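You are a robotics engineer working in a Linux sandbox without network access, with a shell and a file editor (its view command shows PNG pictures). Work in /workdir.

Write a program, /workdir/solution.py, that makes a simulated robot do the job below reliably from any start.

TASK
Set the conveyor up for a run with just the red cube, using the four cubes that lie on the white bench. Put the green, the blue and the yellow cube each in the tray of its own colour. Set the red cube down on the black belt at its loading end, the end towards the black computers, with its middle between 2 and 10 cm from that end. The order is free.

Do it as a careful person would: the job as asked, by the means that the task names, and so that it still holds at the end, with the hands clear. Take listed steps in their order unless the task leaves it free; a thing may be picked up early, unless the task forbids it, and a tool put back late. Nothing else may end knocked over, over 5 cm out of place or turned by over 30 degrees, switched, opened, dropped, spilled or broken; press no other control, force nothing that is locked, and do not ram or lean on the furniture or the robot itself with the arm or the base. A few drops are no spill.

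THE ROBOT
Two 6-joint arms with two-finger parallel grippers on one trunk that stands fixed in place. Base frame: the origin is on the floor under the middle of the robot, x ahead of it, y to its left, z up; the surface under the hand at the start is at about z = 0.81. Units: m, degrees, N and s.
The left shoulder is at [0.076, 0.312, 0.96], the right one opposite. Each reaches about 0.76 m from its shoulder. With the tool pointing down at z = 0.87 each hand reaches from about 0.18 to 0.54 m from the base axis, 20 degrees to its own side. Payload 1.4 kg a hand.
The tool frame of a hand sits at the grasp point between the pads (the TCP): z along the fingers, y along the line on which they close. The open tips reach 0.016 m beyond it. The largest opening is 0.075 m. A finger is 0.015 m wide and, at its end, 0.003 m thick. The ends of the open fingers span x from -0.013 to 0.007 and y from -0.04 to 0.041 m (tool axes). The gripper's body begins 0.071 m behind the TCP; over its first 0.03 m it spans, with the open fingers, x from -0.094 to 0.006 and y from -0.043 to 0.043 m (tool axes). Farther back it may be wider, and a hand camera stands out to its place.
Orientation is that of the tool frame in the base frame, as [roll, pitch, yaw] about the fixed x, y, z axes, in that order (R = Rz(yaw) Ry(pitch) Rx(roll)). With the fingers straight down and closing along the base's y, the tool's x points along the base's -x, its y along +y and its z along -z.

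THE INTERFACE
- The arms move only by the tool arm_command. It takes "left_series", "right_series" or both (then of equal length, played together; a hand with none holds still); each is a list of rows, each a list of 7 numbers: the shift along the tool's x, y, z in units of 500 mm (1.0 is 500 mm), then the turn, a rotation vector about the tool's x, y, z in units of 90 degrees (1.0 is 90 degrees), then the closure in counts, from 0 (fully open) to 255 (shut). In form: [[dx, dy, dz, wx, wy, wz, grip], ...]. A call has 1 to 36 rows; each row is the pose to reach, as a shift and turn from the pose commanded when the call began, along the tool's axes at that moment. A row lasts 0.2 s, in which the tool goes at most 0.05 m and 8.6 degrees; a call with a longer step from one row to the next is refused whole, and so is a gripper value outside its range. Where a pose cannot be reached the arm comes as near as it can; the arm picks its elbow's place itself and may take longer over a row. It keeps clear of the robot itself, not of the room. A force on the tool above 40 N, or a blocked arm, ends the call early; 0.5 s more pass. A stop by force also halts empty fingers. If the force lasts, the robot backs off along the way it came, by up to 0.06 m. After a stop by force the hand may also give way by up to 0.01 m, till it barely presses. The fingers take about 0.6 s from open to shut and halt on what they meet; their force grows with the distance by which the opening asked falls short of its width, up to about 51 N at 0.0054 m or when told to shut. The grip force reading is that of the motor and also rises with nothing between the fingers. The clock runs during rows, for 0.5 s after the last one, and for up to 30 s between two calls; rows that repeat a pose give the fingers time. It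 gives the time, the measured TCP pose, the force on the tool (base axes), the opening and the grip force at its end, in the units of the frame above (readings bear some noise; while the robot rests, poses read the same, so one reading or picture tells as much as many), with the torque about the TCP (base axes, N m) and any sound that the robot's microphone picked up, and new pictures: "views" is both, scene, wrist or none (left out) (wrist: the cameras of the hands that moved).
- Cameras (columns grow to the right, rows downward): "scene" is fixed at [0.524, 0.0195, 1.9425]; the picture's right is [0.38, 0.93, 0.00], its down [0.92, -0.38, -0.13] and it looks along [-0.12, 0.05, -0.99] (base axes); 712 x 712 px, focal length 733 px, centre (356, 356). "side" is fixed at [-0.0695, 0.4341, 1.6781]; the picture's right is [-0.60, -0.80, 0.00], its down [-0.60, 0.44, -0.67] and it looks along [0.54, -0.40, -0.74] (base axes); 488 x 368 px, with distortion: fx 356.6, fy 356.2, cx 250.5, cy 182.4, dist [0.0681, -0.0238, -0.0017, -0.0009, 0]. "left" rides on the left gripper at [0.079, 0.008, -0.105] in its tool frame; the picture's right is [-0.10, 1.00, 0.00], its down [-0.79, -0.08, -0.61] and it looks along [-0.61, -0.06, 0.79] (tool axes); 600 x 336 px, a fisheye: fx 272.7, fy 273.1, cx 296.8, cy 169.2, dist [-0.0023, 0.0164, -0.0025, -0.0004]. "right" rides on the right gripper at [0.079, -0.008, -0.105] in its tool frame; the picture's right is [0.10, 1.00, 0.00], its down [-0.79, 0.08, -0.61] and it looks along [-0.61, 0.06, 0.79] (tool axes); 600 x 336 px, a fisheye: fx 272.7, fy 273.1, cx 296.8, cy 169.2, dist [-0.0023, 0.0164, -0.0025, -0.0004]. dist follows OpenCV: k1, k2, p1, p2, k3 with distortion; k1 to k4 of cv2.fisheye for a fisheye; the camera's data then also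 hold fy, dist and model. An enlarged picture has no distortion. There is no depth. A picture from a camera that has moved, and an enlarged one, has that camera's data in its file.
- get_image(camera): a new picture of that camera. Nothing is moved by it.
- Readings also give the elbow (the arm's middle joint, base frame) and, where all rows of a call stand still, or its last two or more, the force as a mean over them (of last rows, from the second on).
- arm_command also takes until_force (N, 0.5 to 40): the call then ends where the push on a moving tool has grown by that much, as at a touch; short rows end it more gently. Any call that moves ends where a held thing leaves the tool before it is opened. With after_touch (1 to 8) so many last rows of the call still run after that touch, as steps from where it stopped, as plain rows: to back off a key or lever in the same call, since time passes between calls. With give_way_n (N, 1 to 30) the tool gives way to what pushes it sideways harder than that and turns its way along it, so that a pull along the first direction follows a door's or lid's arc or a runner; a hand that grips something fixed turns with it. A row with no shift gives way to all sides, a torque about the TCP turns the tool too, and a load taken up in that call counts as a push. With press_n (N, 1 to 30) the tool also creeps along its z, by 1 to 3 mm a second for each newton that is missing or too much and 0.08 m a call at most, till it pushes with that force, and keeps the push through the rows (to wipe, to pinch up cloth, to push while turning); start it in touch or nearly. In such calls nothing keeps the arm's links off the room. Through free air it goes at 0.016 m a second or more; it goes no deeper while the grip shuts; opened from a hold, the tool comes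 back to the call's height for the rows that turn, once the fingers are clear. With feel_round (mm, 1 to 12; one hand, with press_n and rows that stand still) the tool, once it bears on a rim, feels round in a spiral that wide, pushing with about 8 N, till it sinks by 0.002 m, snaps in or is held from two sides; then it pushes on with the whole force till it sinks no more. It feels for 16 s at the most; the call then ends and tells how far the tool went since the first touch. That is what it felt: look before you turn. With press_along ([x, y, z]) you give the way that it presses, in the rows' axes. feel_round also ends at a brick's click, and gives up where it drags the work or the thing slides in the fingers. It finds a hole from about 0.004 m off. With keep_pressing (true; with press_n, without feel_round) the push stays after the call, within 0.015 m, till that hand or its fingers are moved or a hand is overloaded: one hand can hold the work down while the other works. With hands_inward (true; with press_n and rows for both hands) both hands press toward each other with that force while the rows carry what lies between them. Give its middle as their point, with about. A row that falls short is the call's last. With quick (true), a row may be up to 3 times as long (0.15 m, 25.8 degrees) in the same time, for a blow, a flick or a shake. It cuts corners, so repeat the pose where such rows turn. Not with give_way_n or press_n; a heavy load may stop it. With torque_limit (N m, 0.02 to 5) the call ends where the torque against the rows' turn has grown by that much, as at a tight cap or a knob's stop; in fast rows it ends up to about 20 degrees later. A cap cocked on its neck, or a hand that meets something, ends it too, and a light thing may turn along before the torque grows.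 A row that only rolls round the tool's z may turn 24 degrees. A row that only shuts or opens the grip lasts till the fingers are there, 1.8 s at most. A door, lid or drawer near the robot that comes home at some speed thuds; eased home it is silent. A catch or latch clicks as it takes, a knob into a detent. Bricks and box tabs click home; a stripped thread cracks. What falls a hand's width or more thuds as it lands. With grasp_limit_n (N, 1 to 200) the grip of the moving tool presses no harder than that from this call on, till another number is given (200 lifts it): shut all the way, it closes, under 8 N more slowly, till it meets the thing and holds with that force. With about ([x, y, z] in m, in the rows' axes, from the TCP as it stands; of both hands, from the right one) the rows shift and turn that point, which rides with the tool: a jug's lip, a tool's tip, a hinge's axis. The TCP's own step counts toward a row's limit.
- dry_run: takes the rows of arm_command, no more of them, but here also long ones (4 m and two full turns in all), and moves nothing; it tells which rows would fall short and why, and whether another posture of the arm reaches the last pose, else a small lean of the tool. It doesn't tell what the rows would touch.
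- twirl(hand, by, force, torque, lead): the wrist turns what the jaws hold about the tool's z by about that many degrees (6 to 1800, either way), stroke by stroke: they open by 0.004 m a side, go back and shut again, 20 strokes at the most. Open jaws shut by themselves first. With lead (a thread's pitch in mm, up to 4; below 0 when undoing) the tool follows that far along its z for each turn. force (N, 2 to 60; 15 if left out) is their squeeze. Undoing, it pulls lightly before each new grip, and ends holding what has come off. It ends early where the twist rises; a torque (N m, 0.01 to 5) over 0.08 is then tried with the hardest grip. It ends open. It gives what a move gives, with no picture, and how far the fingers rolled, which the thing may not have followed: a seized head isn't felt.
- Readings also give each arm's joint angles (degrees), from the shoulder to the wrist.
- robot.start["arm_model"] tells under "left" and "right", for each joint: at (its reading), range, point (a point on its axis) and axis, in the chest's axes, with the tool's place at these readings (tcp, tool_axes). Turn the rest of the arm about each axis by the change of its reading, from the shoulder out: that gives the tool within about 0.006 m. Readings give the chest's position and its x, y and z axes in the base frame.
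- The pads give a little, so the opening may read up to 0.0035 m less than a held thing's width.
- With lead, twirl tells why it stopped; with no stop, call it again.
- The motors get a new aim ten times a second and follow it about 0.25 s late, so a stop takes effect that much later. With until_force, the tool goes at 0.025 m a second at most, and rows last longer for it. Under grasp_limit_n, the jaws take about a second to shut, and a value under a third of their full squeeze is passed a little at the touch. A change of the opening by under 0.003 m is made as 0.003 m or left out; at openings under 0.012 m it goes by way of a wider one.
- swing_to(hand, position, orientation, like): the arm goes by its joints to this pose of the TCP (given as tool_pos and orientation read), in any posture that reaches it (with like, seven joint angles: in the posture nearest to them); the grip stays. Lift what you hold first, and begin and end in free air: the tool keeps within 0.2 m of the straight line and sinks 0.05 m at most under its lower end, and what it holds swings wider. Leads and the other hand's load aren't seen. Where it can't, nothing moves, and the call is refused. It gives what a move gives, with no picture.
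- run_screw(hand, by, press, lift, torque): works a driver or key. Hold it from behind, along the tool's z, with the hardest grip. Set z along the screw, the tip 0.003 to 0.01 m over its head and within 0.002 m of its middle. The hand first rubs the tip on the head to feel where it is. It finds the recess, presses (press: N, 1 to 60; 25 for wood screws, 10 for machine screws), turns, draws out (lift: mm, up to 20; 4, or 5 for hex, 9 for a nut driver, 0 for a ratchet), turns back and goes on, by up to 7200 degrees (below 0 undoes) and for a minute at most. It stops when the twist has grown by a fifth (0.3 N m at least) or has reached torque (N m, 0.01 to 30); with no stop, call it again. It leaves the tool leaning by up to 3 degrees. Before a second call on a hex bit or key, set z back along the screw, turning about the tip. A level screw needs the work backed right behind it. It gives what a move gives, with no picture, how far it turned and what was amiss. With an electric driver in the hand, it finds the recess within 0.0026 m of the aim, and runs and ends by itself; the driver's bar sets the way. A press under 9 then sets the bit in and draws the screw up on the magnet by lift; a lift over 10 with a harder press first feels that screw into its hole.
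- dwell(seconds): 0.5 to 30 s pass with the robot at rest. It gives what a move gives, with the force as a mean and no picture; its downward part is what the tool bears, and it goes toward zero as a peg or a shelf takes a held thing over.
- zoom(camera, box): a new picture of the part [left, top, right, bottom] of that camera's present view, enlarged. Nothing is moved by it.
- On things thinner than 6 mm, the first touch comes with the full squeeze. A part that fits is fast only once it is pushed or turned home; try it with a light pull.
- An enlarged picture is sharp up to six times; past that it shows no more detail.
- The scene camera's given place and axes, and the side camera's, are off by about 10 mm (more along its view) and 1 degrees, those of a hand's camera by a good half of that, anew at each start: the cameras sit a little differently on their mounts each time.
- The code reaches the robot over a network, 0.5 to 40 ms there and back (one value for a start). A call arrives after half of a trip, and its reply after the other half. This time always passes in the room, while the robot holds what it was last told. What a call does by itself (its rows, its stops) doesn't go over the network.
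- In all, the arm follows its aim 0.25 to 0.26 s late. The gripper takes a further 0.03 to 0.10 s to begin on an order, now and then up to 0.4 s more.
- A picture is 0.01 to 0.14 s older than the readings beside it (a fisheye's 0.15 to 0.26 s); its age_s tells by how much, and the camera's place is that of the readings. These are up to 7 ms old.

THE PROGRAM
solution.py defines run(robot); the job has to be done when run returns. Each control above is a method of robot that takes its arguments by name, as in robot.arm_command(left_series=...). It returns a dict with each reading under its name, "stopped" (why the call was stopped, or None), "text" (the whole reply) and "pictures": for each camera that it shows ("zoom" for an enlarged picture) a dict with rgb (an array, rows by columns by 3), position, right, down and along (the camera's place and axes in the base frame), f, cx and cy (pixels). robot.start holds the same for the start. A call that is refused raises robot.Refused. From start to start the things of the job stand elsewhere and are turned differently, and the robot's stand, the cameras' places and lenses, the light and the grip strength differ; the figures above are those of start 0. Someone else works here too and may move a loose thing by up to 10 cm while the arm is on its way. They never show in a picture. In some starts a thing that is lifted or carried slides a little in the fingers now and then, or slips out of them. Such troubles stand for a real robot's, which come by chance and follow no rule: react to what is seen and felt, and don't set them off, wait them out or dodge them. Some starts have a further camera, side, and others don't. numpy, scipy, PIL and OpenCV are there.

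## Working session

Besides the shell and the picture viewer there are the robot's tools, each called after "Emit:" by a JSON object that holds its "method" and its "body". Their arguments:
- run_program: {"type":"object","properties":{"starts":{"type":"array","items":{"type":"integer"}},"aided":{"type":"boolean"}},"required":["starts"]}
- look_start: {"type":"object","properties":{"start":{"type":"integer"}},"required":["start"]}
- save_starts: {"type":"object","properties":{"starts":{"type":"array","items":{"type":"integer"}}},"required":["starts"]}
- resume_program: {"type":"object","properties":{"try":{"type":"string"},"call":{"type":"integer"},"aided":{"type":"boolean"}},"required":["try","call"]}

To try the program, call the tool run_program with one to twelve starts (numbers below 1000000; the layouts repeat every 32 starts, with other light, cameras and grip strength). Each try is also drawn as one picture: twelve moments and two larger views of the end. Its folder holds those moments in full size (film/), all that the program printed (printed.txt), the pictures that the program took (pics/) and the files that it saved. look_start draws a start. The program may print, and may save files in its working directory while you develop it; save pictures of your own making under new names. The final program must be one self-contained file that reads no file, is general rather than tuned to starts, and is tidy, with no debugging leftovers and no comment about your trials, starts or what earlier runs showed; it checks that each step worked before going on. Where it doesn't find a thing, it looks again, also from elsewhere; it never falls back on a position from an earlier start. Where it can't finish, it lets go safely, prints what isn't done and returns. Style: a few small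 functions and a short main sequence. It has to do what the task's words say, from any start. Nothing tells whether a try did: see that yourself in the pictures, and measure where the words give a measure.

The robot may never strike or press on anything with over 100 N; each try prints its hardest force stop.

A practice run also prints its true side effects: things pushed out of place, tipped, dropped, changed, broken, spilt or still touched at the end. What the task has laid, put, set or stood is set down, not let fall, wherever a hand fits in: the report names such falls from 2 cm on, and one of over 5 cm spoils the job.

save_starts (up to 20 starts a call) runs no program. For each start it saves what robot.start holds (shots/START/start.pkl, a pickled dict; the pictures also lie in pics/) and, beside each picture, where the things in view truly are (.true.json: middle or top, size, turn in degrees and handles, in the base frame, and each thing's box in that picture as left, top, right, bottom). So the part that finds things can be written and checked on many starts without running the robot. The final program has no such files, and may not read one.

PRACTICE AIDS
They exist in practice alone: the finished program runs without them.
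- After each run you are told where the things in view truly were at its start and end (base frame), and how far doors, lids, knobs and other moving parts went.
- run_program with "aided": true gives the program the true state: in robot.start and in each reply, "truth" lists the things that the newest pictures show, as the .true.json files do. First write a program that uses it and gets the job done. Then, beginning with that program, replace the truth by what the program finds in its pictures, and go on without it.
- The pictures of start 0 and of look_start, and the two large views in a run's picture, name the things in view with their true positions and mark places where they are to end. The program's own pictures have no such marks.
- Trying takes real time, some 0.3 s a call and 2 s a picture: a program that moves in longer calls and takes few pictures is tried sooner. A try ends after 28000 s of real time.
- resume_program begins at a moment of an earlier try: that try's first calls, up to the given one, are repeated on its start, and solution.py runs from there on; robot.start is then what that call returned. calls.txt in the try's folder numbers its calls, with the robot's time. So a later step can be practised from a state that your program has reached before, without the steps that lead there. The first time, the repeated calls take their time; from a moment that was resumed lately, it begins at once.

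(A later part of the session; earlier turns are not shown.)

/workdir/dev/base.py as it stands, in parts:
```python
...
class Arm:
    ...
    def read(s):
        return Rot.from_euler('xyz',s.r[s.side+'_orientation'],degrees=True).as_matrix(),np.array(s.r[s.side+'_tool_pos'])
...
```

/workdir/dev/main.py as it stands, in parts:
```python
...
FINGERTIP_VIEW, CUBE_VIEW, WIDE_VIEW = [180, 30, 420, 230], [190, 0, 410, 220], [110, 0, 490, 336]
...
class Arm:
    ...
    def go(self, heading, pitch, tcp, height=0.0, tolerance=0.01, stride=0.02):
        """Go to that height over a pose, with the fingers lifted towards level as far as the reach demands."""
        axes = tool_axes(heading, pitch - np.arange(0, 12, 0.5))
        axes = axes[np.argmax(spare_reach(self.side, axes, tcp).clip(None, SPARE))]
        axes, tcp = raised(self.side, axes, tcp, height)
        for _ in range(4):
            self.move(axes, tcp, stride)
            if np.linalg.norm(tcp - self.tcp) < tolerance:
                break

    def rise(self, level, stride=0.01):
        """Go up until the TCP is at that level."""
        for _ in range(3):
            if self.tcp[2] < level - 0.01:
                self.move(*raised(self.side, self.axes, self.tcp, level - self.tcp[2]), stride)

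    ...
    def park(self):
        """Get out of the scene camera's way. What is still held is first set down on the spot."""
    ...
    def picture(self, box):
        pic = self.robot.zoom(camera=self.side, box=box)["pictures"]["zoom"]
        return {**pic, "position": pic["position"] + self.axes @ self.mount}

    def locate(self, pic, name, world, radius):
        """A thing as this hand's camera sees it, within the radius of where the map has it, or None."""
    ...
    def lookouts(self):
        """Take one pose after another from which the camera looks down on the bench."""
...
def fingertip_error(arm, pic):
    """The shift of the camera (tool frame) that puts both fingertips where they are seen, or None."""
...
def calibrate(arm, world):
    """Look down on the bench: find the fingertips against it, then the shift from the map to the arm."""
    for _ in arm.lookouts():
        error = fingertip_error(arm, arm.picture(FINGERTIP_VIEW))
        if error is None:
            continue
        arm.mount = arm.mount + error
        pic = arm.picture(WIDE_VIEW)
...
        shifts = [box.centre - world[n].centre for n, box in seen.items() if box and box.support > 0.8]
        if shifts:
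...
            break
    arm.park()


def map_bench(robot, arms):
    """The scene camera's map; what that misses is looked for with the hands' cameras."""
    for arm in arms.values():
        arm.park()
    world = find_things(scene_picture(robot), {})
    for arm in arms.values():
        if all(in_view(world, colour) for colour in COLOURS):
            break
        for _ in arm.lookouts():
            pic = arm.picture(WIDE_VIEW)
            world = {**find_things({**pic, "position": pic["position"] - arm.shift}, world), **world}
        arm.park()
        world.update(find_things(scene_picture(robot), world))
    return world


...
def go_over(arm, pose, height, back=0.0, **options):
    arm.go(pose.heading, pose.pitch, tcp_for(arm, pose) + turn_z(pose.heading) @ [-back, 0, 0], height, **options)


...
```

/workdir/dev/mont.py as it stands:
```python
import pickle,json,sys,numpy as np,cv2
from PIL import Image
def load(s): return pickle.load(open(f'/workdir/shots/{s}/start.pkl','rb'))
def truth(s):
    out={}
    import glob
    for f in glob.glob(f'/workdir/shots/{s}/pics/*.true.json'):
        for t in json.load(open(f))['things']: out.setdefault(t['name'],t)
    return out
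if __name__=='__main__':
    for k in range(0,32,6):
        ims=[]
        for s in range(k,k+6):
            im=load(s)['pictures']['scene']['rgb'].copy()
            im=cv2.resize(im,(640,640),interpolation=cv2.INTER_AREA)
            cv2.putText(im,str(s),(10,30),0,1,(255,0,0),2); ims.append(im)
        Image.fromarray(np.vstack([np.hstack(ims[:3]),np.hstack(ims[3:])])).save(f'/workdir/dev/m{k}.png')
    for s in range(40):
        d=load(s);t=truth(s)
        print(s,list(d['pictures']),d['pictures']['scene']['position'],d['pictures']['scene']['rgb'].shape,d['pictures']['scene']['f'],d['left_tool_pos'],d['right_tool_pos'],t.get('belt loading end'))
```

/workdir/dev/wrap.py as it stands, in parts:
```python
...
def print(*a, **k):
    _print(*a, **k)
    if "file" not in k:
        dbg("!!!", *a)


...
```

Emit:
{"method": "resume_program", "body": {"try": "015_start19", "call": 1}}

```text
start 19: the program ran to its end; ended at 341 s after 162 calls; force stops 0; side effects: none; picture: runs/020_start19/film.png
truly, at the start (base frame, m): yellow cube middle [0.587, 0.062, 0.912], turned -167.0 degrees; yellow tray middle [0.441, 0.28, 0.916], turned 122.0 degrees; blue cube middle [0.579, -0.01, 0.912], turned 156.0 degrees; blue tray middle [0.445, 0.06, 0.916], turned -71.0 degrees; green cube middle [0.619, -0.096, 0.912], turned -95.0 degrees; green tray middle [0.491, -0.234, 0.916], turned -157.0 degrees; red cube middle [0.504, -0.113, 0.912], turned 10.0 degrees; belt loading end top [0.754, -0.097, 0.955], turned -92.0 degrees
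truly, at the end (base frame, m): yellow cube middle [0.437, 0.281, 0.915], turned -60.0 degrees; yellow tray middle [0.441, 0.28, 0.916], turned 122.0 degrees; blue cube middle [0.442, 0.064, 0.915], turned -161.0 degrees; blue tray middle [0.444, 0.061, 0.916], turned -70.0 degrees; green cube middle [0.484, -0.234, 0.915], turned -62.0 degrees; green tray middle [0.491, -0.234, 0.916], turned -157.0 degrees; red cube middle [0.751, -0.103, 0.967], turned -17.0 degrees; belt loading end top [0.754, -0.097, 0.955], turned -91.0 degrees
truly, parts that move: stabiliser button slides from 0 (shut) to 2 (open) mm: -0 at the start, -0 to -0 on the way, -0 at the end; pump button slides from 0 (shut) to 2 (open) mm: -0 at the start, -0 to -0 on the way, -0 at the end
TEST DROP red path at [ 0.646 -0.106  1.054]
TEST DROP blue path at [0.483 0.037 1.003]
TEST DROP yellow path at [0.492 0.203 1.002]
TEST DROP green path at [ 0.54  -0.177  1.004]
```

Emit:
{"method": "resume_program", "body": {"try": "015_start20", "call": 1}}

```text
start 20: the program ran to its end; ended at 332 s after 155 calls; force stops 0; side effects: none; picture: runs/021_start20/film.png
truly, at the start (base frame, m): yellow cube middle [0.597, 0.274, 0.912], turned -144.0 degrees; yellow tray middle [0.478, 0.406, 0.916], turned -11.0 degrees; blue cube middle [0.592, 0.183, 0.912], turned 179.0 degrees; blue tray middle [0.488, 0.095, 0.916], turned -102.0 degrees; green cube middle [0.596, 0.045, 0.912], turned 95.0 degrees; green tray middle [0.471, -0.132, 0.916], turned -152.0 degrees; red cube middle [0.498, -0.014, 0.912], turned -164.0 degrees; belt loading end top [0.754, 0.003, 0.955], turned -92.0 degrees; stabiliser button middle [0.789, -0.353, 0.879], slid to -0.0 (shut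 0.0, open 0.002); corner jig middle [0.814, -0.155, 0.901], turned -90.0 degrees; near computer button middle [0.758, -0.492, 1.048], slid to -0.0 (shut 0.0, open 0.002)
truly, at the end (base frame, m): yellow cube middle [0.501, 0.387, 0.915], turned 171.0 degrees; yellow tray middle [0.478, 0.406, 0.916], turned -11.0 degrees; blue cube middle [0.484, 0.095, 0.915], turned -5.0 degrees; blue tray middle [0.49, 0.094, 0.916], turned -102.0 degrees; green cube middle [0.468, -0.123, 0.915], turned -10.0 degrees; green tray middle [0.472, -0.124, 0.916], turned -153.0 degrees; red cube middle [0.728, 0.001, 0.967], turned 161.0 degrees; belt loading end top [0.754, 0.003, 0.955], turned -91.0 degrees
truly, parts that move: stabiliser button slides from 0 (shut) to 2 (open) mm: -0 at the start, -0 to -0 on the way, -0 at the end; near computer button slides from 0 (shut) to 2 (open) mm: -0 at the start, -0 to -0 on the way, -0 at the end; pump button slides from 0 (shut) to 2 (open) mm: -0 at the start, -0 to -0 on the way, -0 at the end
TEST DROP blue path at [0.542 0.138 0.996]
TEST DROP yellow path at [0.498 0.385 0.996]
TEST DROP green path at [ 0.535 -0.041  0.991]
TEST DROP red path at [0.658 0.006 1.045]
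```

Emit:
{"method": "resume_program", "body": {"try": "015_start26", "call": 1}}

```text
start 26: the program ran to its end; ended at 324 s after 153 calls; force stops 0; side effects: none; picture: runs/022_start26/film.png
truly, at the start (base frame, m): yellow cube middle [0.572, 0.183, 0.912], turned 114.0 degrees; yellow tray middle [0.416, 0.198, 0.916], turned 13.0 degrees; blue cube middle [0.592, 0.038, 0.912], turned -172.0 degrees; blue tray middle [0.491, 0.062, 0.916], turned -91.0 degrees; green cube middle [0.556, -0.102, 0.912], turned 19.0 degrees; green tray middle [0.456, -0.223, 0.916], turned 92.0 degrees; red cube middle [0.512, -0.125, 0.912], turned -84.0 degrees; belt loading end top [0.754, -0.097, 0.955], turned -92.0 degrees
truly, at the end (base frame, m): yellow cube middle [0.415, 0.195, 0.915], turned 6.0 degrees; yellow tray middle [0.417, 0.198, 0.916], turned 12.0 degrees; blue cube middle [0.473, 0.035, 0.915], turned 0.0 degrees; blue tray middle [0.491, 0.062, 0.916], turned -91.0 degrees; green cube middle [0.457, -0.225, 0.915], turned -84.0 degrees; green tray middle [0.458, -0.223, 0.916], turned 92.0 degrees; red cube middle [0.744, -0.112, 0.967], turned 14.0 degrees; belt loading end top [0.754, -0.097, 0.955], turned -91.0 degrees
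truly, parts that move: stabiliser button slides from 0 (shut) to 2 (open) mm: -0 at the start, -0 to -0 on the way, -0 at the end
TEST DROP green path at [ 0.497 -0.172  1.   ]
TEST DROP yellow path at [0.473 0.201 0.991]
TEST DROP red path at [ 0.59  -0.12   1.058]
TEST DROP blue path at [0.543 0.058 0.983]
```

```bash
cd /workdir/dev; python - <<'EOF'
s=open('main.py').read()
def rep(a,b):
    global s
    assert s.count(a)==1,(s.count(a),a)
    s=s.replace(a,b)
def between(a,b,new):
    global s
    i=s.index(a);j=s.index(b,i)
    s=s[:i]+new+s[j:]
rep('''    for _ in range(3):
        go_over(arm, pose, 0.035''','''    for _ in range(4):
        go_over(arm, pose, 0.035''')
between('    for _ in arm.lookouts():\n        error','def map_bench','''    shifts = []
    for _ in arm.lookouts():
        error = fingertip_error(arm, arm.picture(FINGERTIP_VIEW))
        if error is None:
            continue
        arm.mount = arm.mount + error
        pic = arm.picture(WIDE_VIEW)
        seen = {n: arm.locate(pic, n, world, 0.08) for n in world if "cube" in n or "tray" in n}
        shifts += [box.centre - world[n].centre for n, box in seen.items() if box and box.support > 0.85]
        if len(shifts) >= 3:
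            break
    if shifts:
        arm.shift, arm.calibrated = np.median(shifts, axis=0), True
    arm.park()


''')
open('main.py','w').write(s)
EOF
python - <<'EOF'
from mont import *
for s in range(32):
    d=load(s);t=truth(s);b=np.array(t['belt loading end']['top'])
    print(s,np.round(np.array(d['right_tool_pos'])-b*[1,1,0],2),np.round(d['left_tool_pos'],2),end=' | ' if s%2==0 else '\n')
EOF
```

```text
0 [-0.31 -0.31  0.88] [0.24 0.46 1.03] | 1 [-0.45 -0.2   0.88] [0.31 0.3  0.89]
2 [-0.45 -0.25  0.88] [0.31 0.3  0.89] | 3 [-0.36 -0.3   0.88] [0.31 0.3  0.89]
4 [-0.36 -0.3   0.88] [0.24 0.46 1.03] | 5 [-0.45 -0.2   0.88] [0.3  0.3  0.89]
6 [-0.36 -0.35  0.88] [0.31 0.3  0.88] | 7 [-0.36 -0.3   0.88] [0.31 0.3  0.88]
8 [-0.36 -0.3   0.88] [0.31 0.3  0.88] | 9 [-0.32 -0.36  0.89] [0.24 0.46 1.03]
10 [-0.36 -0.3   0.88] [0.31 0.3  0.88] | 11 [-0.45 -0.21  0.88] [0.31 0.3  0.89]
12 [-0.33 -0.36  0.88] [0.24 0.46 1.03] | 13 [-0.45 -0.21  0.88] [0.3  0.25 0.89]
14 [-0.45 -0.2   0.88] [0.31 0.3  0.89] | 15 [-0.36 -0.3   0.88] [0.31 0.3  0.88]
16 [-0.45 -0.25  0.88] [0.3  0.3  0.88] | 17 [-0.45 -0.2   0.88] [0.31 0.3  0.88]
18 [-0.36 -0.31  0.88] [0.3  0.3  0.88] | 19 [-0.45 -0.2   0.88] [0.31 0.3  0.89]
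20 [-0.36 -0.31  0.88] [0.31 0.3  0.88] | 21 [-0.36 -0.35  0.88] [0.31 0.3  0.89]
22 [-0.45 -0.25  0.88] [0.31 0.3  0.89] | 23 [-0.45 -0.2   0.88] [0.3  0.3  0.89]
24 [-0.45 -0.25  0.88] [0.31 0.3  0.88] | 25 [-0.36 -0.3   0.88] [0.31 0.3  0.88]
26 [-0.45 -0.2   0.88] [0.3  0.3  0.89] | 27 [-0.45 -0.2   0.88] [0.31 0.3  0.88]
28 [-0.36 -0.3   0.88] [0.31 0.3  0.88] | 29 [-0.36 -0.31  0.88] [0.31 0.3  0.89]
30 [-0.45 -0.2   0.88] [0.31 0.3  0.88] | 31 [-0.36 -0.35  0.87] [0.3  0.25 0.88]
```

Emit:
{"method": "save_starts", "body": {"starts": [40,41,42,43,44,45,46,47,48,49,50,51,52,53,54,55,56,57,58,59]}}

```text
shots/40: start.pkl, pics/000_scene.true.json, pics/000_right.true.json, pics/000_left.true.json, pics/000_side.true.json
shots/41: start.pkl, pics/000_scene.true.json, pics/000_right.true.json, pics/000_left.true.json, pics/000_side.true.json
shots/42: start.pkl, pics/000_scene.true.json, pics/000_right.true.json, pics/000_left.true.json, pics/000_side.true.json
shots/43: start.pkl, pics/000_scene.true.json, pics/000_right.true.json, pics/000_left.true.json, pics/000_side.true.json
shots/44: start.pkl, pics/000_scene.true.json, pics/000_right.true.json, pics/000_left.true.json, pics/000_side.true.json
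shots/45: start.pkl, pics/000_scene.true.json, pics/000_right.true.json, pics/000_left.true.json, pics/000_side.true.json
shots/46: start.pkl, pics/000_scene.true.json, pics/000_right.true.json, pics/000_left.true.json, pics/000_side.true.json
shots/47: start.pkl, pics/000_scene.true.json, pics/000_right.true.json, pics/000_left.true.json, pics/000_side.true.json
shots/48: start.pkl, pics/000_scene.true.json, pics/000_right.true.json, pics/000_left.true.json, pics/000_side.true.json
shots/49: start.pkl, pics/000_scene.true.json, pics/000_right.true.json, pics/000_left.true.json, pics/000_side.true.json
shots/50: start.pkl, pics/000_scene.true.json, pics/000_right.true.json, pics/000_left.true.json, pics/000_side.true.json
shots/51: start.pkl, pics/000_scene.true.json, pics/000_right.true.json, pics/000_left.true.json, pics/000_side.true.json
shots/52: start.pkl, pics/000_scene.true.json, pics/000_right.true.json, pics/000_left.true.json, pics/000_side.true.json
shots/53: start.pkl, pics/000_scene.true.json, pics/000_right.true.json, pics/000_left.true.json, pics/000_side.true.json
shots/54: start.pkl, pics/000_scene.true.json, pics/000_right.true.json, pics/000_left.true.json, pics/000_side.true.json
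shots/55: start.pkl, pics/000_scene.true.json, pics/000_right.true.json, pics/000_left.true.json, pics/000_side.true.json
shots/56: start.pkl, pics/000_scene.true.json, pics/000_right.true.json, pics/000_left.true.json, pics/000_side.true.json
shots/57: start.pkl, pics/000_scene.true.json, pics/000_right.true.json, pics/000_left.true.json, pics/000_side.true.json
shots/58: start.pkl, pics/000_scene.true.json, pics/000_right.true.json, pics/000_left.true.json, pics/000_side.true.json
shots/59: start.pkl, pics/000_scene.true.json, pics/000_right.true.json, pics/000_left.true.json, pics/000_side.true.json
```

Emit:
{"method": "save_starts", "body": {"starts": [60,61,62,63,64,65,66,67,68,69,70,71,72,73,74,75,76,77,78,79]}}

```text
shots/60: start.pkl, pics/000_scene.true.json, pics/000_right.true.json, pics/000_left.true.json, pics/000_side.true.json
shots/61: start.pkl, pics/000_scene.true.json, pics/000_right.true.json, pics/000_left.true.json, pics/000_side.true.json
shots/62: start.pkl, pics/000_scene.true.json, pics/000_right.true.json, pics/000_left.true.json, pics/000_side.true.json
shots/63: start.pkl, pics/000_scene.true.json, pics/000_right.true.json, pics/000_left.true.json, pics/000_side.true.json
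shots/64: start.pkl, pics/000_scene.true.json, pics/000_right.true.json, pics/000_left.true.json, pics/000_side.true.json
shots/65: start.pkl, pics/000_scene.true.json, pics/000_right.true.json, pics/000_left.true.json, pics/000_side.true.json
shots/66: start.pkl, pics/000_scene.true.json, pics/000_right.true.json, pics/000_left.true.json, pics/000_side.true.json
shots/67: start.pkl, pics/000_scene.true.json, pics/000_right.true.json, pics/000_left.true.json, pics/000_side.true.json
shots/68: start.pkl, pics/000_scene.true.json, pics/000_right.true.json, pics/000_left.true.json, pics/000_side.true.json
shots/69: start.pkl, pics/000_scene.true.json, pics/000_right.true.json, pics/000_left.true.json, pics/000_side.true.json
shots/70: start.pkl, pics/000_scene.true.json, pics/000_right.true.json, pics/000_left.true.json, pics/000_side.true.json
shots/71: start.pkl, pics/000_scene.true.json, pics/000_right.true.json, pics/000_left.true.json, pics/000_side.true.json
shots/72: start.pkl, pics/000_scene.true.json, pics/000_right.true.json, pics/000_left.true.json, pics/000_side.true.json
shots/73: start.pkl, pics/000_scene.true.json, pics/000_right.true.json, pics/000_left.true.json, pics/000_side.true.json
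shots/74: start.pkl, pics/000_scene.true.json, pics/000_right.true.json, pics/000_left.true.json, pics/000_side.true.json
shots/75: start.pkl, pics/000_scene.true.json, pics/000_right.true.json, pics/000_left.true.json, pics/000_side.true.json
shots/76: start.pkl, pics/000_scene.true.json, pics/000_right.true.json, pics/000_left.true.json, pics/000_side.true.json
shots/77: start.pkl, pics/000_scene.true.json, pics/000_right.true.json, pics/000_left.true.json, pics/000_side.true.json
shots/78: start.pkl, pics/000_scene.true.json, pics/000_right.true.json, pics/000_left.true.json, pics/000_side.true.json
shots/79: start.pkl, pics/000_scene.true.json, pics/000_right.true.json, pics/000_left.true.json, pics/000_side.true.json
```

```bash
cd /workdir/dev; ls; wc -l main.py; cat main.py | sed -n 1,400p
```

```text
base.py
col.py
drop.py
exp.py
exp1.py
kin.py
m0.png
m12.png
m18.png
m24.png
m30.png
m6.png
main.py
main_v1.py
main_v2.py
main_v3.py
main_v4.py
mk.sh
mkd.sh
mont.py
plan0.py
show.py
summ.py
t2.py
t_belt.py
t_belt0.py
t_empty.py
t_fit.py
t_fit2.py
t_force.py
t_fric.py
t_in.py
t_light.py
t_light2.py
t_low.py
t_one.py
t_plan.py
t_plan2.py
t_relook.py
t_sat.py
t_scene.py
t_tips.py
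t_wrist.py
v.png
view.py
vis.py
w.png
wrap.py
798 main.py
"""Sort the green, blue and yellow cube into their trays and set the red cube on the belt's loading end.

The scene camera maps the bench. Each hand's camera, calibrated on its own fingertips, steers the
grasp and ties the map to the arm. After every cube, and after every surprise, the bench is mapped anew.
"""
import itertools
from collections import namedtuple

import cv2
import numpy as np
from scipy.ndimage import binary_fill_holes, map_coordinates
from scipy.spatial.transform import Rotation

# The workplace (m).
BENCH, BELT, TRAY_WALL, BELT_WIDTH = 0.900, 0.955, 0.003, 0.104
CUBE = np.array([0.025, 0.025, 0.025])
CUBE_TOP = CUBE * [1, 1, 0]  # all that stands out of a cube in the tray of its colour
TRAY = np.array([0.095, 0.095, 0.032])
WORK_AREA = ([0.28, -0.42], [0.85, 0.56])
COLOURS = {"red": (2, 20, 0.30), "yellow": (50, 12, 0.30),  # hue, its spread, least saturation
           "green": (125, 35, 0.20), "blue": (212, 22, 0.25)}

# The hands (m).
SIDES = {"left": 1, "right": -1}
FULL_OPENING, OPENING = 0.075, 0.044
GRASP_DEPTH, GRASP_LIFT = 0.0085, 0.003  # a held cube's middle lies this far beyond the TCP, and lower by this
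TRAVEL = 0.07  # how high a cube is carried over the surface that it leaves or goes to
AMPLE, SCANT = 0.020, 0.006  # margins of a pose: more is no better, less is avoided
SPARE = 0.007  # reach to keep in hand: a nearly straight arm jerks and reads false forces
UP = np.array([0.0, 0.0, 1.0])
ROUNDS = 18  # of mapping and moving a cube; the last two only clear the hands away and look

# Parts of a hand camera's view (pixels).
FINGERTIP_VIEW, CUBE_VIEW, WIDE_VIEW = [180, 30, 420, 230], [190, 0, 410, 220], [110, 0, 490, 336]

Box = namedtuple("Box", "centre yaw size support", defaults=[1.0])
Pose = namedtuple("Pose", "margin heading pitch point")  # a way to hold a cube whose middle is at point
Move = namedtuple("Move", "margin colour side pick to_goal")


class Setback(Exception):
    """A step did not work out; the bench has to be looked at again."""


# ---------------------------------------------------------------- pictures

def project(pic, points):
    d = points - pic["position"]
    depth = np.maximum(d @ pic["along"], 1e-3)
    return np.stack([pic["cx"] + pic["f"] * (d @ pic["right"]) / depth,
                     pic["cy"] + pic["f"] * (d @ pic["down"]) / depth], -1) - 0.5


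def on_plane(pic, point, z):
    """Where the line of sight to a point meets the height z."""
    ray = point - pic["position"]
    return pic["position"] + ray * (z - pic["position"][2]) / ray[2]


def sample(image, pixels, outside=0.0):
    return map_coordinates(image, [pixels[..., 1], pixels[..., 0]], order=1, cval=outside)


def grid(low, high, z, step=0.004):
    x, y = np.meshgrid(*(np.arange(a, b, step) for a, b in zip(low, high)), indexing="ij")
    return np.stack([x, y, np.full(x.shape, z)], -1)


def around(point, radius):
    return grid(point[:2] - radius, point[:2] + radius, point[2]).reshape(-1, 3)


def balanced(pic):
    """The picture with the bench's white as 1."""
    rgb = cv2.GaussianBlur(pic["rgb"].astype(np.float32), (0, 0), 0.6)
    grey = rgb.min(2)
    return rgb / np.median(rgb[grey >= np.percentile(grey, 85)], axis=0).clip(1)


def cleaned(mask):
    return cv2.morphologyEx(mask.astype(np.uint8), cv2.MORPH_OPEN, np.ones((3, 3)))


def colour_mask(pic, colour):
    hue, sat, val = cv2.split(cv2.cvtColor(balanced(pic), cv2.COLOR_RGB2HSV))
    middle, spread, least = COLOURS[colour]
    vivid = (sat * val > 0.15) | (sat > least) & (sat * val > 0.06)
    return cleaned(vivid & (abs((hue - middle + 180) % 360 - 180) < spread))


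def tray_mask(pic, colour):
    """A colour with the holes filled that a label or a stray cube makes in it."""
    return np.uint8(binary_fill_holes(colour_mask(pic, colour)))


def cube_mask(pic, colour, tray):
    """A colour without the tray of that colour, which is darker than its cube."""
    mask = colour_mask(pic, colour)
    if tray:
        corners = tray.centre + list(itertools.product((-0.5, 0.5), repeat=3)) * (TRAY + 0.002) @ turn_z(tray.yaw).T
        cover = cv2.fillConvexPoly(np.zeros_like(mask), cv2.convexHull(np.int32(project(pic, corners).round())), 1)
        light = np.median(balanced(pic), axis=2)
        if (cover & mask).any():
            mask[(cover > 0) & (light < 1.3 * np.median(light[cover & mask > 0]))] = 0
    return cleaned(mask)


def edge_distance(mask):
    inside, outside = (cv2.distanceTransform(m, cv2.DIST_L2, 5) for m in (mask, 1 - mask))
    return cv2.GaussianBlur(np.where(mask, 0.5 - inside, outside - 0.5).astype(np.float32), (0, 0), 0.8)


def unit_box_edges():
    """Five points on each edge of a unit box, and the normals of the two faces that meet there."""
    points, faces = [], []
    for (a, b), i, j in itertools.product(itertools.combinations(np.eye(3), 2), (-1, 1), (-1, 1)):
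        points.append([(i * a + j * b + t * np.cross(a, b)) / 2 for t in np.linspace(-0.8, 0.8, 5)])
        faces.append([i * a, j * b])
    return np.array(points), np.array(faces)


EDGE_POINTS, EDGE_FACES = unit_box_edges()


def outline(pic, size, poses):
    """Pixels along the outline of boxes, with their shares of it. A pose: x, y, z (mm), yaw, two tilts."""
    tilt = Rotation.from_rotvec(poses[:, [4, 5, 3]] * [1, 1, 0], degrees=True)
    axes = (tilt * Rotation.from_euler("z", poses[:, 3:4], degrees=True)).as_matrix()
    centres = poses[:, :3] / 1000
    eye = np.einsum("nk,nkj->nj", pic["position"] - centres, axes)
    facing = np.einsum("nk,efk->nef", eye, EDGE_FACES) > abs(EDGE_FACES) @ size / 2
    pixels = project(pic, centres[:, None, None] + (EDGE_POINTS * size) @ axes.transpose(0, 2, 1)[:, None])
    length = np.linalg.norm(pixels[:, :, 0] - pixels[:, :, -1], axis=-1)
    share = np.repeat((facing[..., 0] != facing[..., 1]) * length, 5, axis=1)
    return pixels.reshape(len(poses), -1, 2), share / share.sum(1, keepdims=True).clip(1e-9)


def fit_box(pic, mask, size, centres, least_support, yaws=range(0, 90, 10), hidden=None):
    """The box near one of the centres whose outline, where it is not hidden, follows the mask's best, or None."""
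    probes = centres[:, None] + size / 4 * [[0, 0, 0], [1, 0, 0], [-1, 0, 0], [0, 1, 0], [0, -1, 0]]
    centres = centres[sample(mask, project(pic, probes)).sum(1) >= 2]
    if not len(centres):
        return None
    pixel = 1000 * np.linalg.norm(centres.mean(0) - pic["position"]) / pic["f"]
    field = edge_distance(mask) * pixel
    fine = max(0.6, 1.2 * pixel) + 8 * (size[0] - CUBE[0])
    prior = np.array([0, 0, 1 / 25, 0, 1 / 4, 1 / 4]) ** 2

    def gaps(poses):
        pixels, share = outline(pic, size, poses)
        return sample(field, pixels, 1e3), share if hidden is None else share * (sample(hidden, pixels) == 0)

    def seed(yaw):
        poses = np.column_stack([centres * 1000, np.tile([yaw, 0, 0], (len(centres), 1))])
        gap, share = gaps(poses)
        cost = (np.minimum(abs(gap) - 6, 0) * share).sum(1)
        return cost.min(), poses[cost.argmin()]

    def refine(start):
        pose = start
        for tolerance in np.geomspace(5, fine, 14):
            gap, share = gaps(pose + 0.1 * np.vstack([np.zeros(6), np.eye(6)]))
            slope = (gap[1:] - gap[0]) / 0.1
            pull = slope * share[0] / (1 + (gap[0] / tolerance) ** 2) ** 2 * 30 / fine ** 2
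            pose = pose - np.linalg.solve(pull @ slope.T + np.diag(prior + 0.01),
                                          pull @ gap[0] + prior * (pose - start))
        gap, share = gaps(pose[None])
        return Box(pose[:3] / 1000, pose[3] % 90, size, (share / (1 + (gap / (1.5 * fine)) ** 4)).sum())

    seeds = sorted(map(seed, yaws), key=lambda s: s[0])[:4]
    best = max((refine(pose) for _, pose in seeds), key=lambda box: box.support)
    return best if best.support >= least_support else None


def find_belt(pic):
    """The belt's end on the robot's right, where the computers stand: dark between bright rails."""
    step, light = 0.002, balanced(pic).mean(2).clip(0, 0.7)
    across, along = np.meshgrid(np.arange(-30, 31) * step, np.arange(-5, 90) * step, indexing="ij")
    belt = (abs(across) < BELT_WIDTH / 2) & (along > 0)
    rails = (abs(across) > BELT_WIDTH / 2) & (along > 0.06)
    end = (abs(across) < BELT_WIDTH / 2) * (abs(along) < 0.011) * -np.sign(along)
    kernels = np.float32([rails / rails.sum() - belt / belt.sum(), 2 * end / abs(end).sum()])
    found = []
    for yaw in range(-12, 13):
        points = grid([0.45, -0.45], [1.0, 0.45], BELT, step) @ turn_z(yaw).T
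        view = sample(light, project(pic, points), 0.3)
        body, edge = (cv2.matchTemplate(view, k, cv2.TM_CCORR).clip(0) for k in kernels)
        score = np.sqrt(body * edge) * (cv2.matchTemplate(view, np.float32(belt / belt.sum()), cv2.TM_CCORR) < 0.35)
        i, j = np.unravel_index(score.argmax(), score.shape)
        found.append(Box(points[i + 30, j + 5], yaw, None, score.max()))
    best = max(found, key=lambda box: box.support)
    return best if best.support > 0.27 else None


def find_fingertip(pic, guess):
    """The pixel of the dark, colourless finger's point near the guessed pixel, or None."""
    rgb = balanced(pic)
    dark = (rgb.max(2) < 0.58) & (np.ptp(rgb, axis=2) < 0.05 + 0.15 * rgb.max(2))
    reach = int(0.13 * pic["f"])
    left, top = np.maximum(guess - reach, 0).astype(int)
    window = dark[top:top + int(2.4 * reach), left:left + 2 * reach]
    count, labels, stats, _ = cv2.connectedComponentsWithStats(cleaned(window))
    if count < 2:
        return None
    rows, columns = np.nonzero(labels == 1 + stats[1:, cv2.CC_STAT_AREA].argmax())
    pointed = np.count_nonzero(rows < rows.min() + 0.2 * reach) < 0.06 * reach ** 2
    if rows.min() == 0 or not pointed:
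        return None
    return np.array([left + columns[rows <= rows.min() + 1].mean(), top + rows.min() - 0.5])


# ---------------------------------------------------------------- the map

def turn_z(degrees):
    return Rotation.from_euler("z", degrees, degrees=True).as_matrix()


def local(box, points):
    return (points - box.centre) @ turn_z(box.yaw)


def quarter_turn(angle):
    """The same turn of a square, between -45 and 45 degrees."""
    return (angle + 45) % 90 - 45


def within(box, points, margin=0.0):
    return (abs(local(box, points)[..., :2]) < box.size[:2] / 2 + margin).all(-1)


def conveyor_parts(belt):
    """The conveyor's body and the guides that stand above its belt."""
    def part(start, width, top):
        middle = belt.centre + turn_z(belt.yaw) @ [0, (start + 0.66) / 2, 0]
        return Box(np.r_[middle[:2], (BENCH + top) / 2], belt.yaw, np.array([width, 0.66 - start, top - BENCH]))
    return {"conveyor": part(0, 0.15, BELT), "guides": part(0.155, 0.15, BELT + 0.027)}


def resting_places(colour, world):
    """Where the middle of a cube may be, each time with the size of what shows of it there."""
    bench, belt, floor = (grid(*WORK_AREA, z + CUBE[2] / 2).reshape(-1, 3) for z in (BENCH, BELT, BENCH + TRAY_WALL))
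    if "belt" in world:
        bench = bench[~within(world["conveyor"], bench) & (local(world["belt"], bench)[:, 0] < BELT_WIDTH / 2)]
        yield belt[within(world["conveyor"], belt)], CUBE
    if colour + " tray" in world:
        yield floor[within(world[colour + " tray"], floor, -CUBE[0] / 2)], CUBE_TOP
    yield bench, CUBE


def find_cube(pic, colour, world):
    mask, found = cube_mask(pic, colour, world.get(colour + " tray")), []
    for centres, size in resting_places(colour, world):
        above = (CUBE - size) / 2
        box = fit_box(pic, mask, size, centres + above, 0.8)
        if box:
            found.append(box._replace(centre=on_plane(pic, box.centre, centres[0, 2] + above[2]) - above, size=CUBE))
    return max(found, key=lambda box: box.support, default=None)


def find_things(pic, known):
    """All that the picture shows, by name. Known things only help to tell cubes from their surroundings."""
    things = {}
    belt = known.get("belt") or find_belt(pic)
    if belt:
        things.update(conveyor_parts(belt), belt=belt)
    for colour in ("green", "blue", "yellow"):
        centres = grid(*WORK_AREA, BENCH + TRAY[2] / 2).reshape(-1, 3)
        tray = fit_box(pic, tray_mask(pic, colour), TRAY, centres, 0.68)
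        if tray:
            things[colour + " tray"] = tray._replace(centre=on_plane(pic, tray.centre, centres[0, 2]))
    for colour in COLOURS:
        cube = find_cube(pic, colour, {**known, **things})
        if cube:
            things[colour + " cube"] = cube
    return things


def scene_picture(robot):
    return robot.get_image(camera="scene")["pictures"]["scene"]


def update_map(robot, world, held=None):
    """Take in what the scene camera sees past the arm. True if something has been moved."""
    seen = find_things(scene_picture(robot), world)
    moved = {name: box for name, box in seen.items() if name != held and name in world
             and np.linalg.norm(box.centre - world[name].centre) > 0.01}
    world.update(moved)
    for name in moved:
        print(f"the {name} has been moved")
    return bool(moved)


def obstacles(world, colour):
    return {name: box for name, box in world.items() if name not in ("belt", colour + " cube")}


def tray_around(world, point):
    """The name of the tray that holds the point, or None."""
    return next((name for name, box in world.items() if "tray" in name and within(box, point)), None)


def goal_of(colour):
    return "belt" if colour == "red" else colour + " tray"


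def in_view(world, colour):
    return {"belt", colour + " cube", goal_of(colour)} <= world.keys()


def at_goal(world, colour):
    if not in_view(world, colour):
        return False
    cube, goal = world[colour + " cube"], world[goal_of(colour)]
    if colour != "red":
        return within(goal, cube.centre, -CUBE[0] / 3)
    across, along, _ = local(goal, cube.centre)
    return cube.centre[2] > BELT and 0.04 < along < 0.093 and abs(across) < 0.036


# ---------------------------------------------------------------- planning

def tool_axes(heading, pitch):
    """Tool frames that close level, with the fingers pitched down from the level heading."""
    a, p = np.broadcast_arrays(np.radians(heading), np.radians(pitch))
    z = np.stack([np.cos(a) * np.cos(p), np.sin(a) * np.cos(p), -np.sin(p)], -1)
    y = np.stack([-np.sin(a), np.cos(a), 0 * a], -1)
    return np.stack([np.cross(y, z), y, z], -1)


def grasp_point(middle, axes):
    return middle - GRASP_DEPTH * axes[..., 2] + GRASP_LIFT * UP


def arm_base(side):
    return np.array([0.06, 0.3 * SIDES[side], 0.96])


def bearing(side, point):
    d = point[..., :2] - arm_base(side)[:2]
    return np.degrees(np.arctan2(d[..., 1], d[..., 0]))


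def wrist_from_base(side, axes, tcp):
    return tcp - 0.1663 * axes[..., 2] - 0.044 * axes[..., 0] - arm_base(side)


def raised(side, axes, tcp, height):
    """A pose lifted by the shoulder alone. With the other joints at rest the hand keeps to its path."""
    out = wrist_from_base(side, axes, tcp) * [1, 1, 0]
    out /= np.linalg.norm(out)
    lever = tcp - arm_base(side) - 0.02 * out
    turn = Rotation.from_rotvec(np.cross(out, UP) * height / (lever @ out)).as_matrix()
    return turn @ axes, tcp - lever + turn @ lever


def spare_reach(side, axes, tcp):
    """How much farther the elbow could stretch; -1 where the wrist cannot bend to the pose."""
    upper, fore = 0.264, 0.2522
    wrist = wrist_from_base(side, axes, tcp)
    radius = np.hypot(wrist[..., 0], wrist[..., 1])
    link = np.arctan2((axes[..., :2, 2] * wrist[..., :2]).sum(-1) / radius, axes[..., 2, 2]) % (2 * np.pi)
    out, up = radius - 0.02 - 0.074 * np.sin(link), wrist[..., 2] - 0.074 * np.cos(link)
    span = np.hypot(out, up)
    forearm = np.arctan2(out, up) + np.arccos(((span ** 2 + fore ** 2 - upper ** 2) / (2 * span * fore)).clip(-1, 1))
    wrist_bend = np.degrees(link - forearm) - 13.8
    return np.where((abs(wrist_bend) < 84) & (span > 0.16), upper + fore - span, -1.0)


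def hand_points(side):
    """Points on the fingers and body, on the fingertips' way as they close, and on the camera (tool frame)."""
    z = np.linspace(0.016, -0.072, 12)
    back = np.interp(-z, [-0.016, 0.04, 0.07], [-0.009, -0.046, -0.094])
    thick = np.interp(-z, [-0.016, 0.04, 0.058], [0.003, 0.013, 0.025])
    fingers = [[x, s * (OPENING / 2 + t), level] for level, b, t in zip(z, back, thick)
               for x in (0.006, b / 2, b) for s in (-1, 1)]
    body = list(itertools.product((0.006, -0.094), (-0.043, 0, 0.043), (-0.075, -0.1)))
    sweep = list(itertools.product((-0.007, 0.005), np.linspace(-0.5, 0.5, 19) * OPENING, (0, 0.014)))
    corners = np.array(list(itertools.product((-0.012, 0, 0.012), repeat=3)))
    camera = corners @ [[0.79, 0, 0.61], [0, 1, 0], [-0.61, 0, 0.79]] + [0.087, 0.008 * SIDES[side], -0.118]
    stalk = [[x, 0, -0.11] for x in (0.02, 0.04, 0.06)]
    return np.array(fingers + body), np.array(sweep), np.vstack([camera, stalk])


def distance(name, box, points):
    """From points to a thing that stands on the bench; trays are hollow."""
    d = local(box, points)
    q = abs(d[..., :2]) - box.size[:2] / 2
    level = np.linalg.norm(q.clip(0), axis=-1) + q.max(-1).clip(None, 0)
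    if "tray" in name:
        level = abs(level + TRAY_WALL / 2) - TRAY_WALL / 2
    above = d[..., 2] - box.size[2] / 2
    return np.hypot(level.clip(0), above.clip(0)) + np.maximum(level, above).clip(None, 0)


def rate_poses(arm, world, colour, points, headings, pitches):
    """Every reachable combination, with its margin: the least of its clearances and its spare reach."""
    i, heading, pitch = (v.ravel() for v in np.meshgrid(np.arange(len(points)), headings, pitches))
    point, axes = points[i], tool_axes(heading, pitch)
    tcp = grasp_point(point, axes)
    spare = spare_reach(arm.side, axes, tcp + arm.shift)
```

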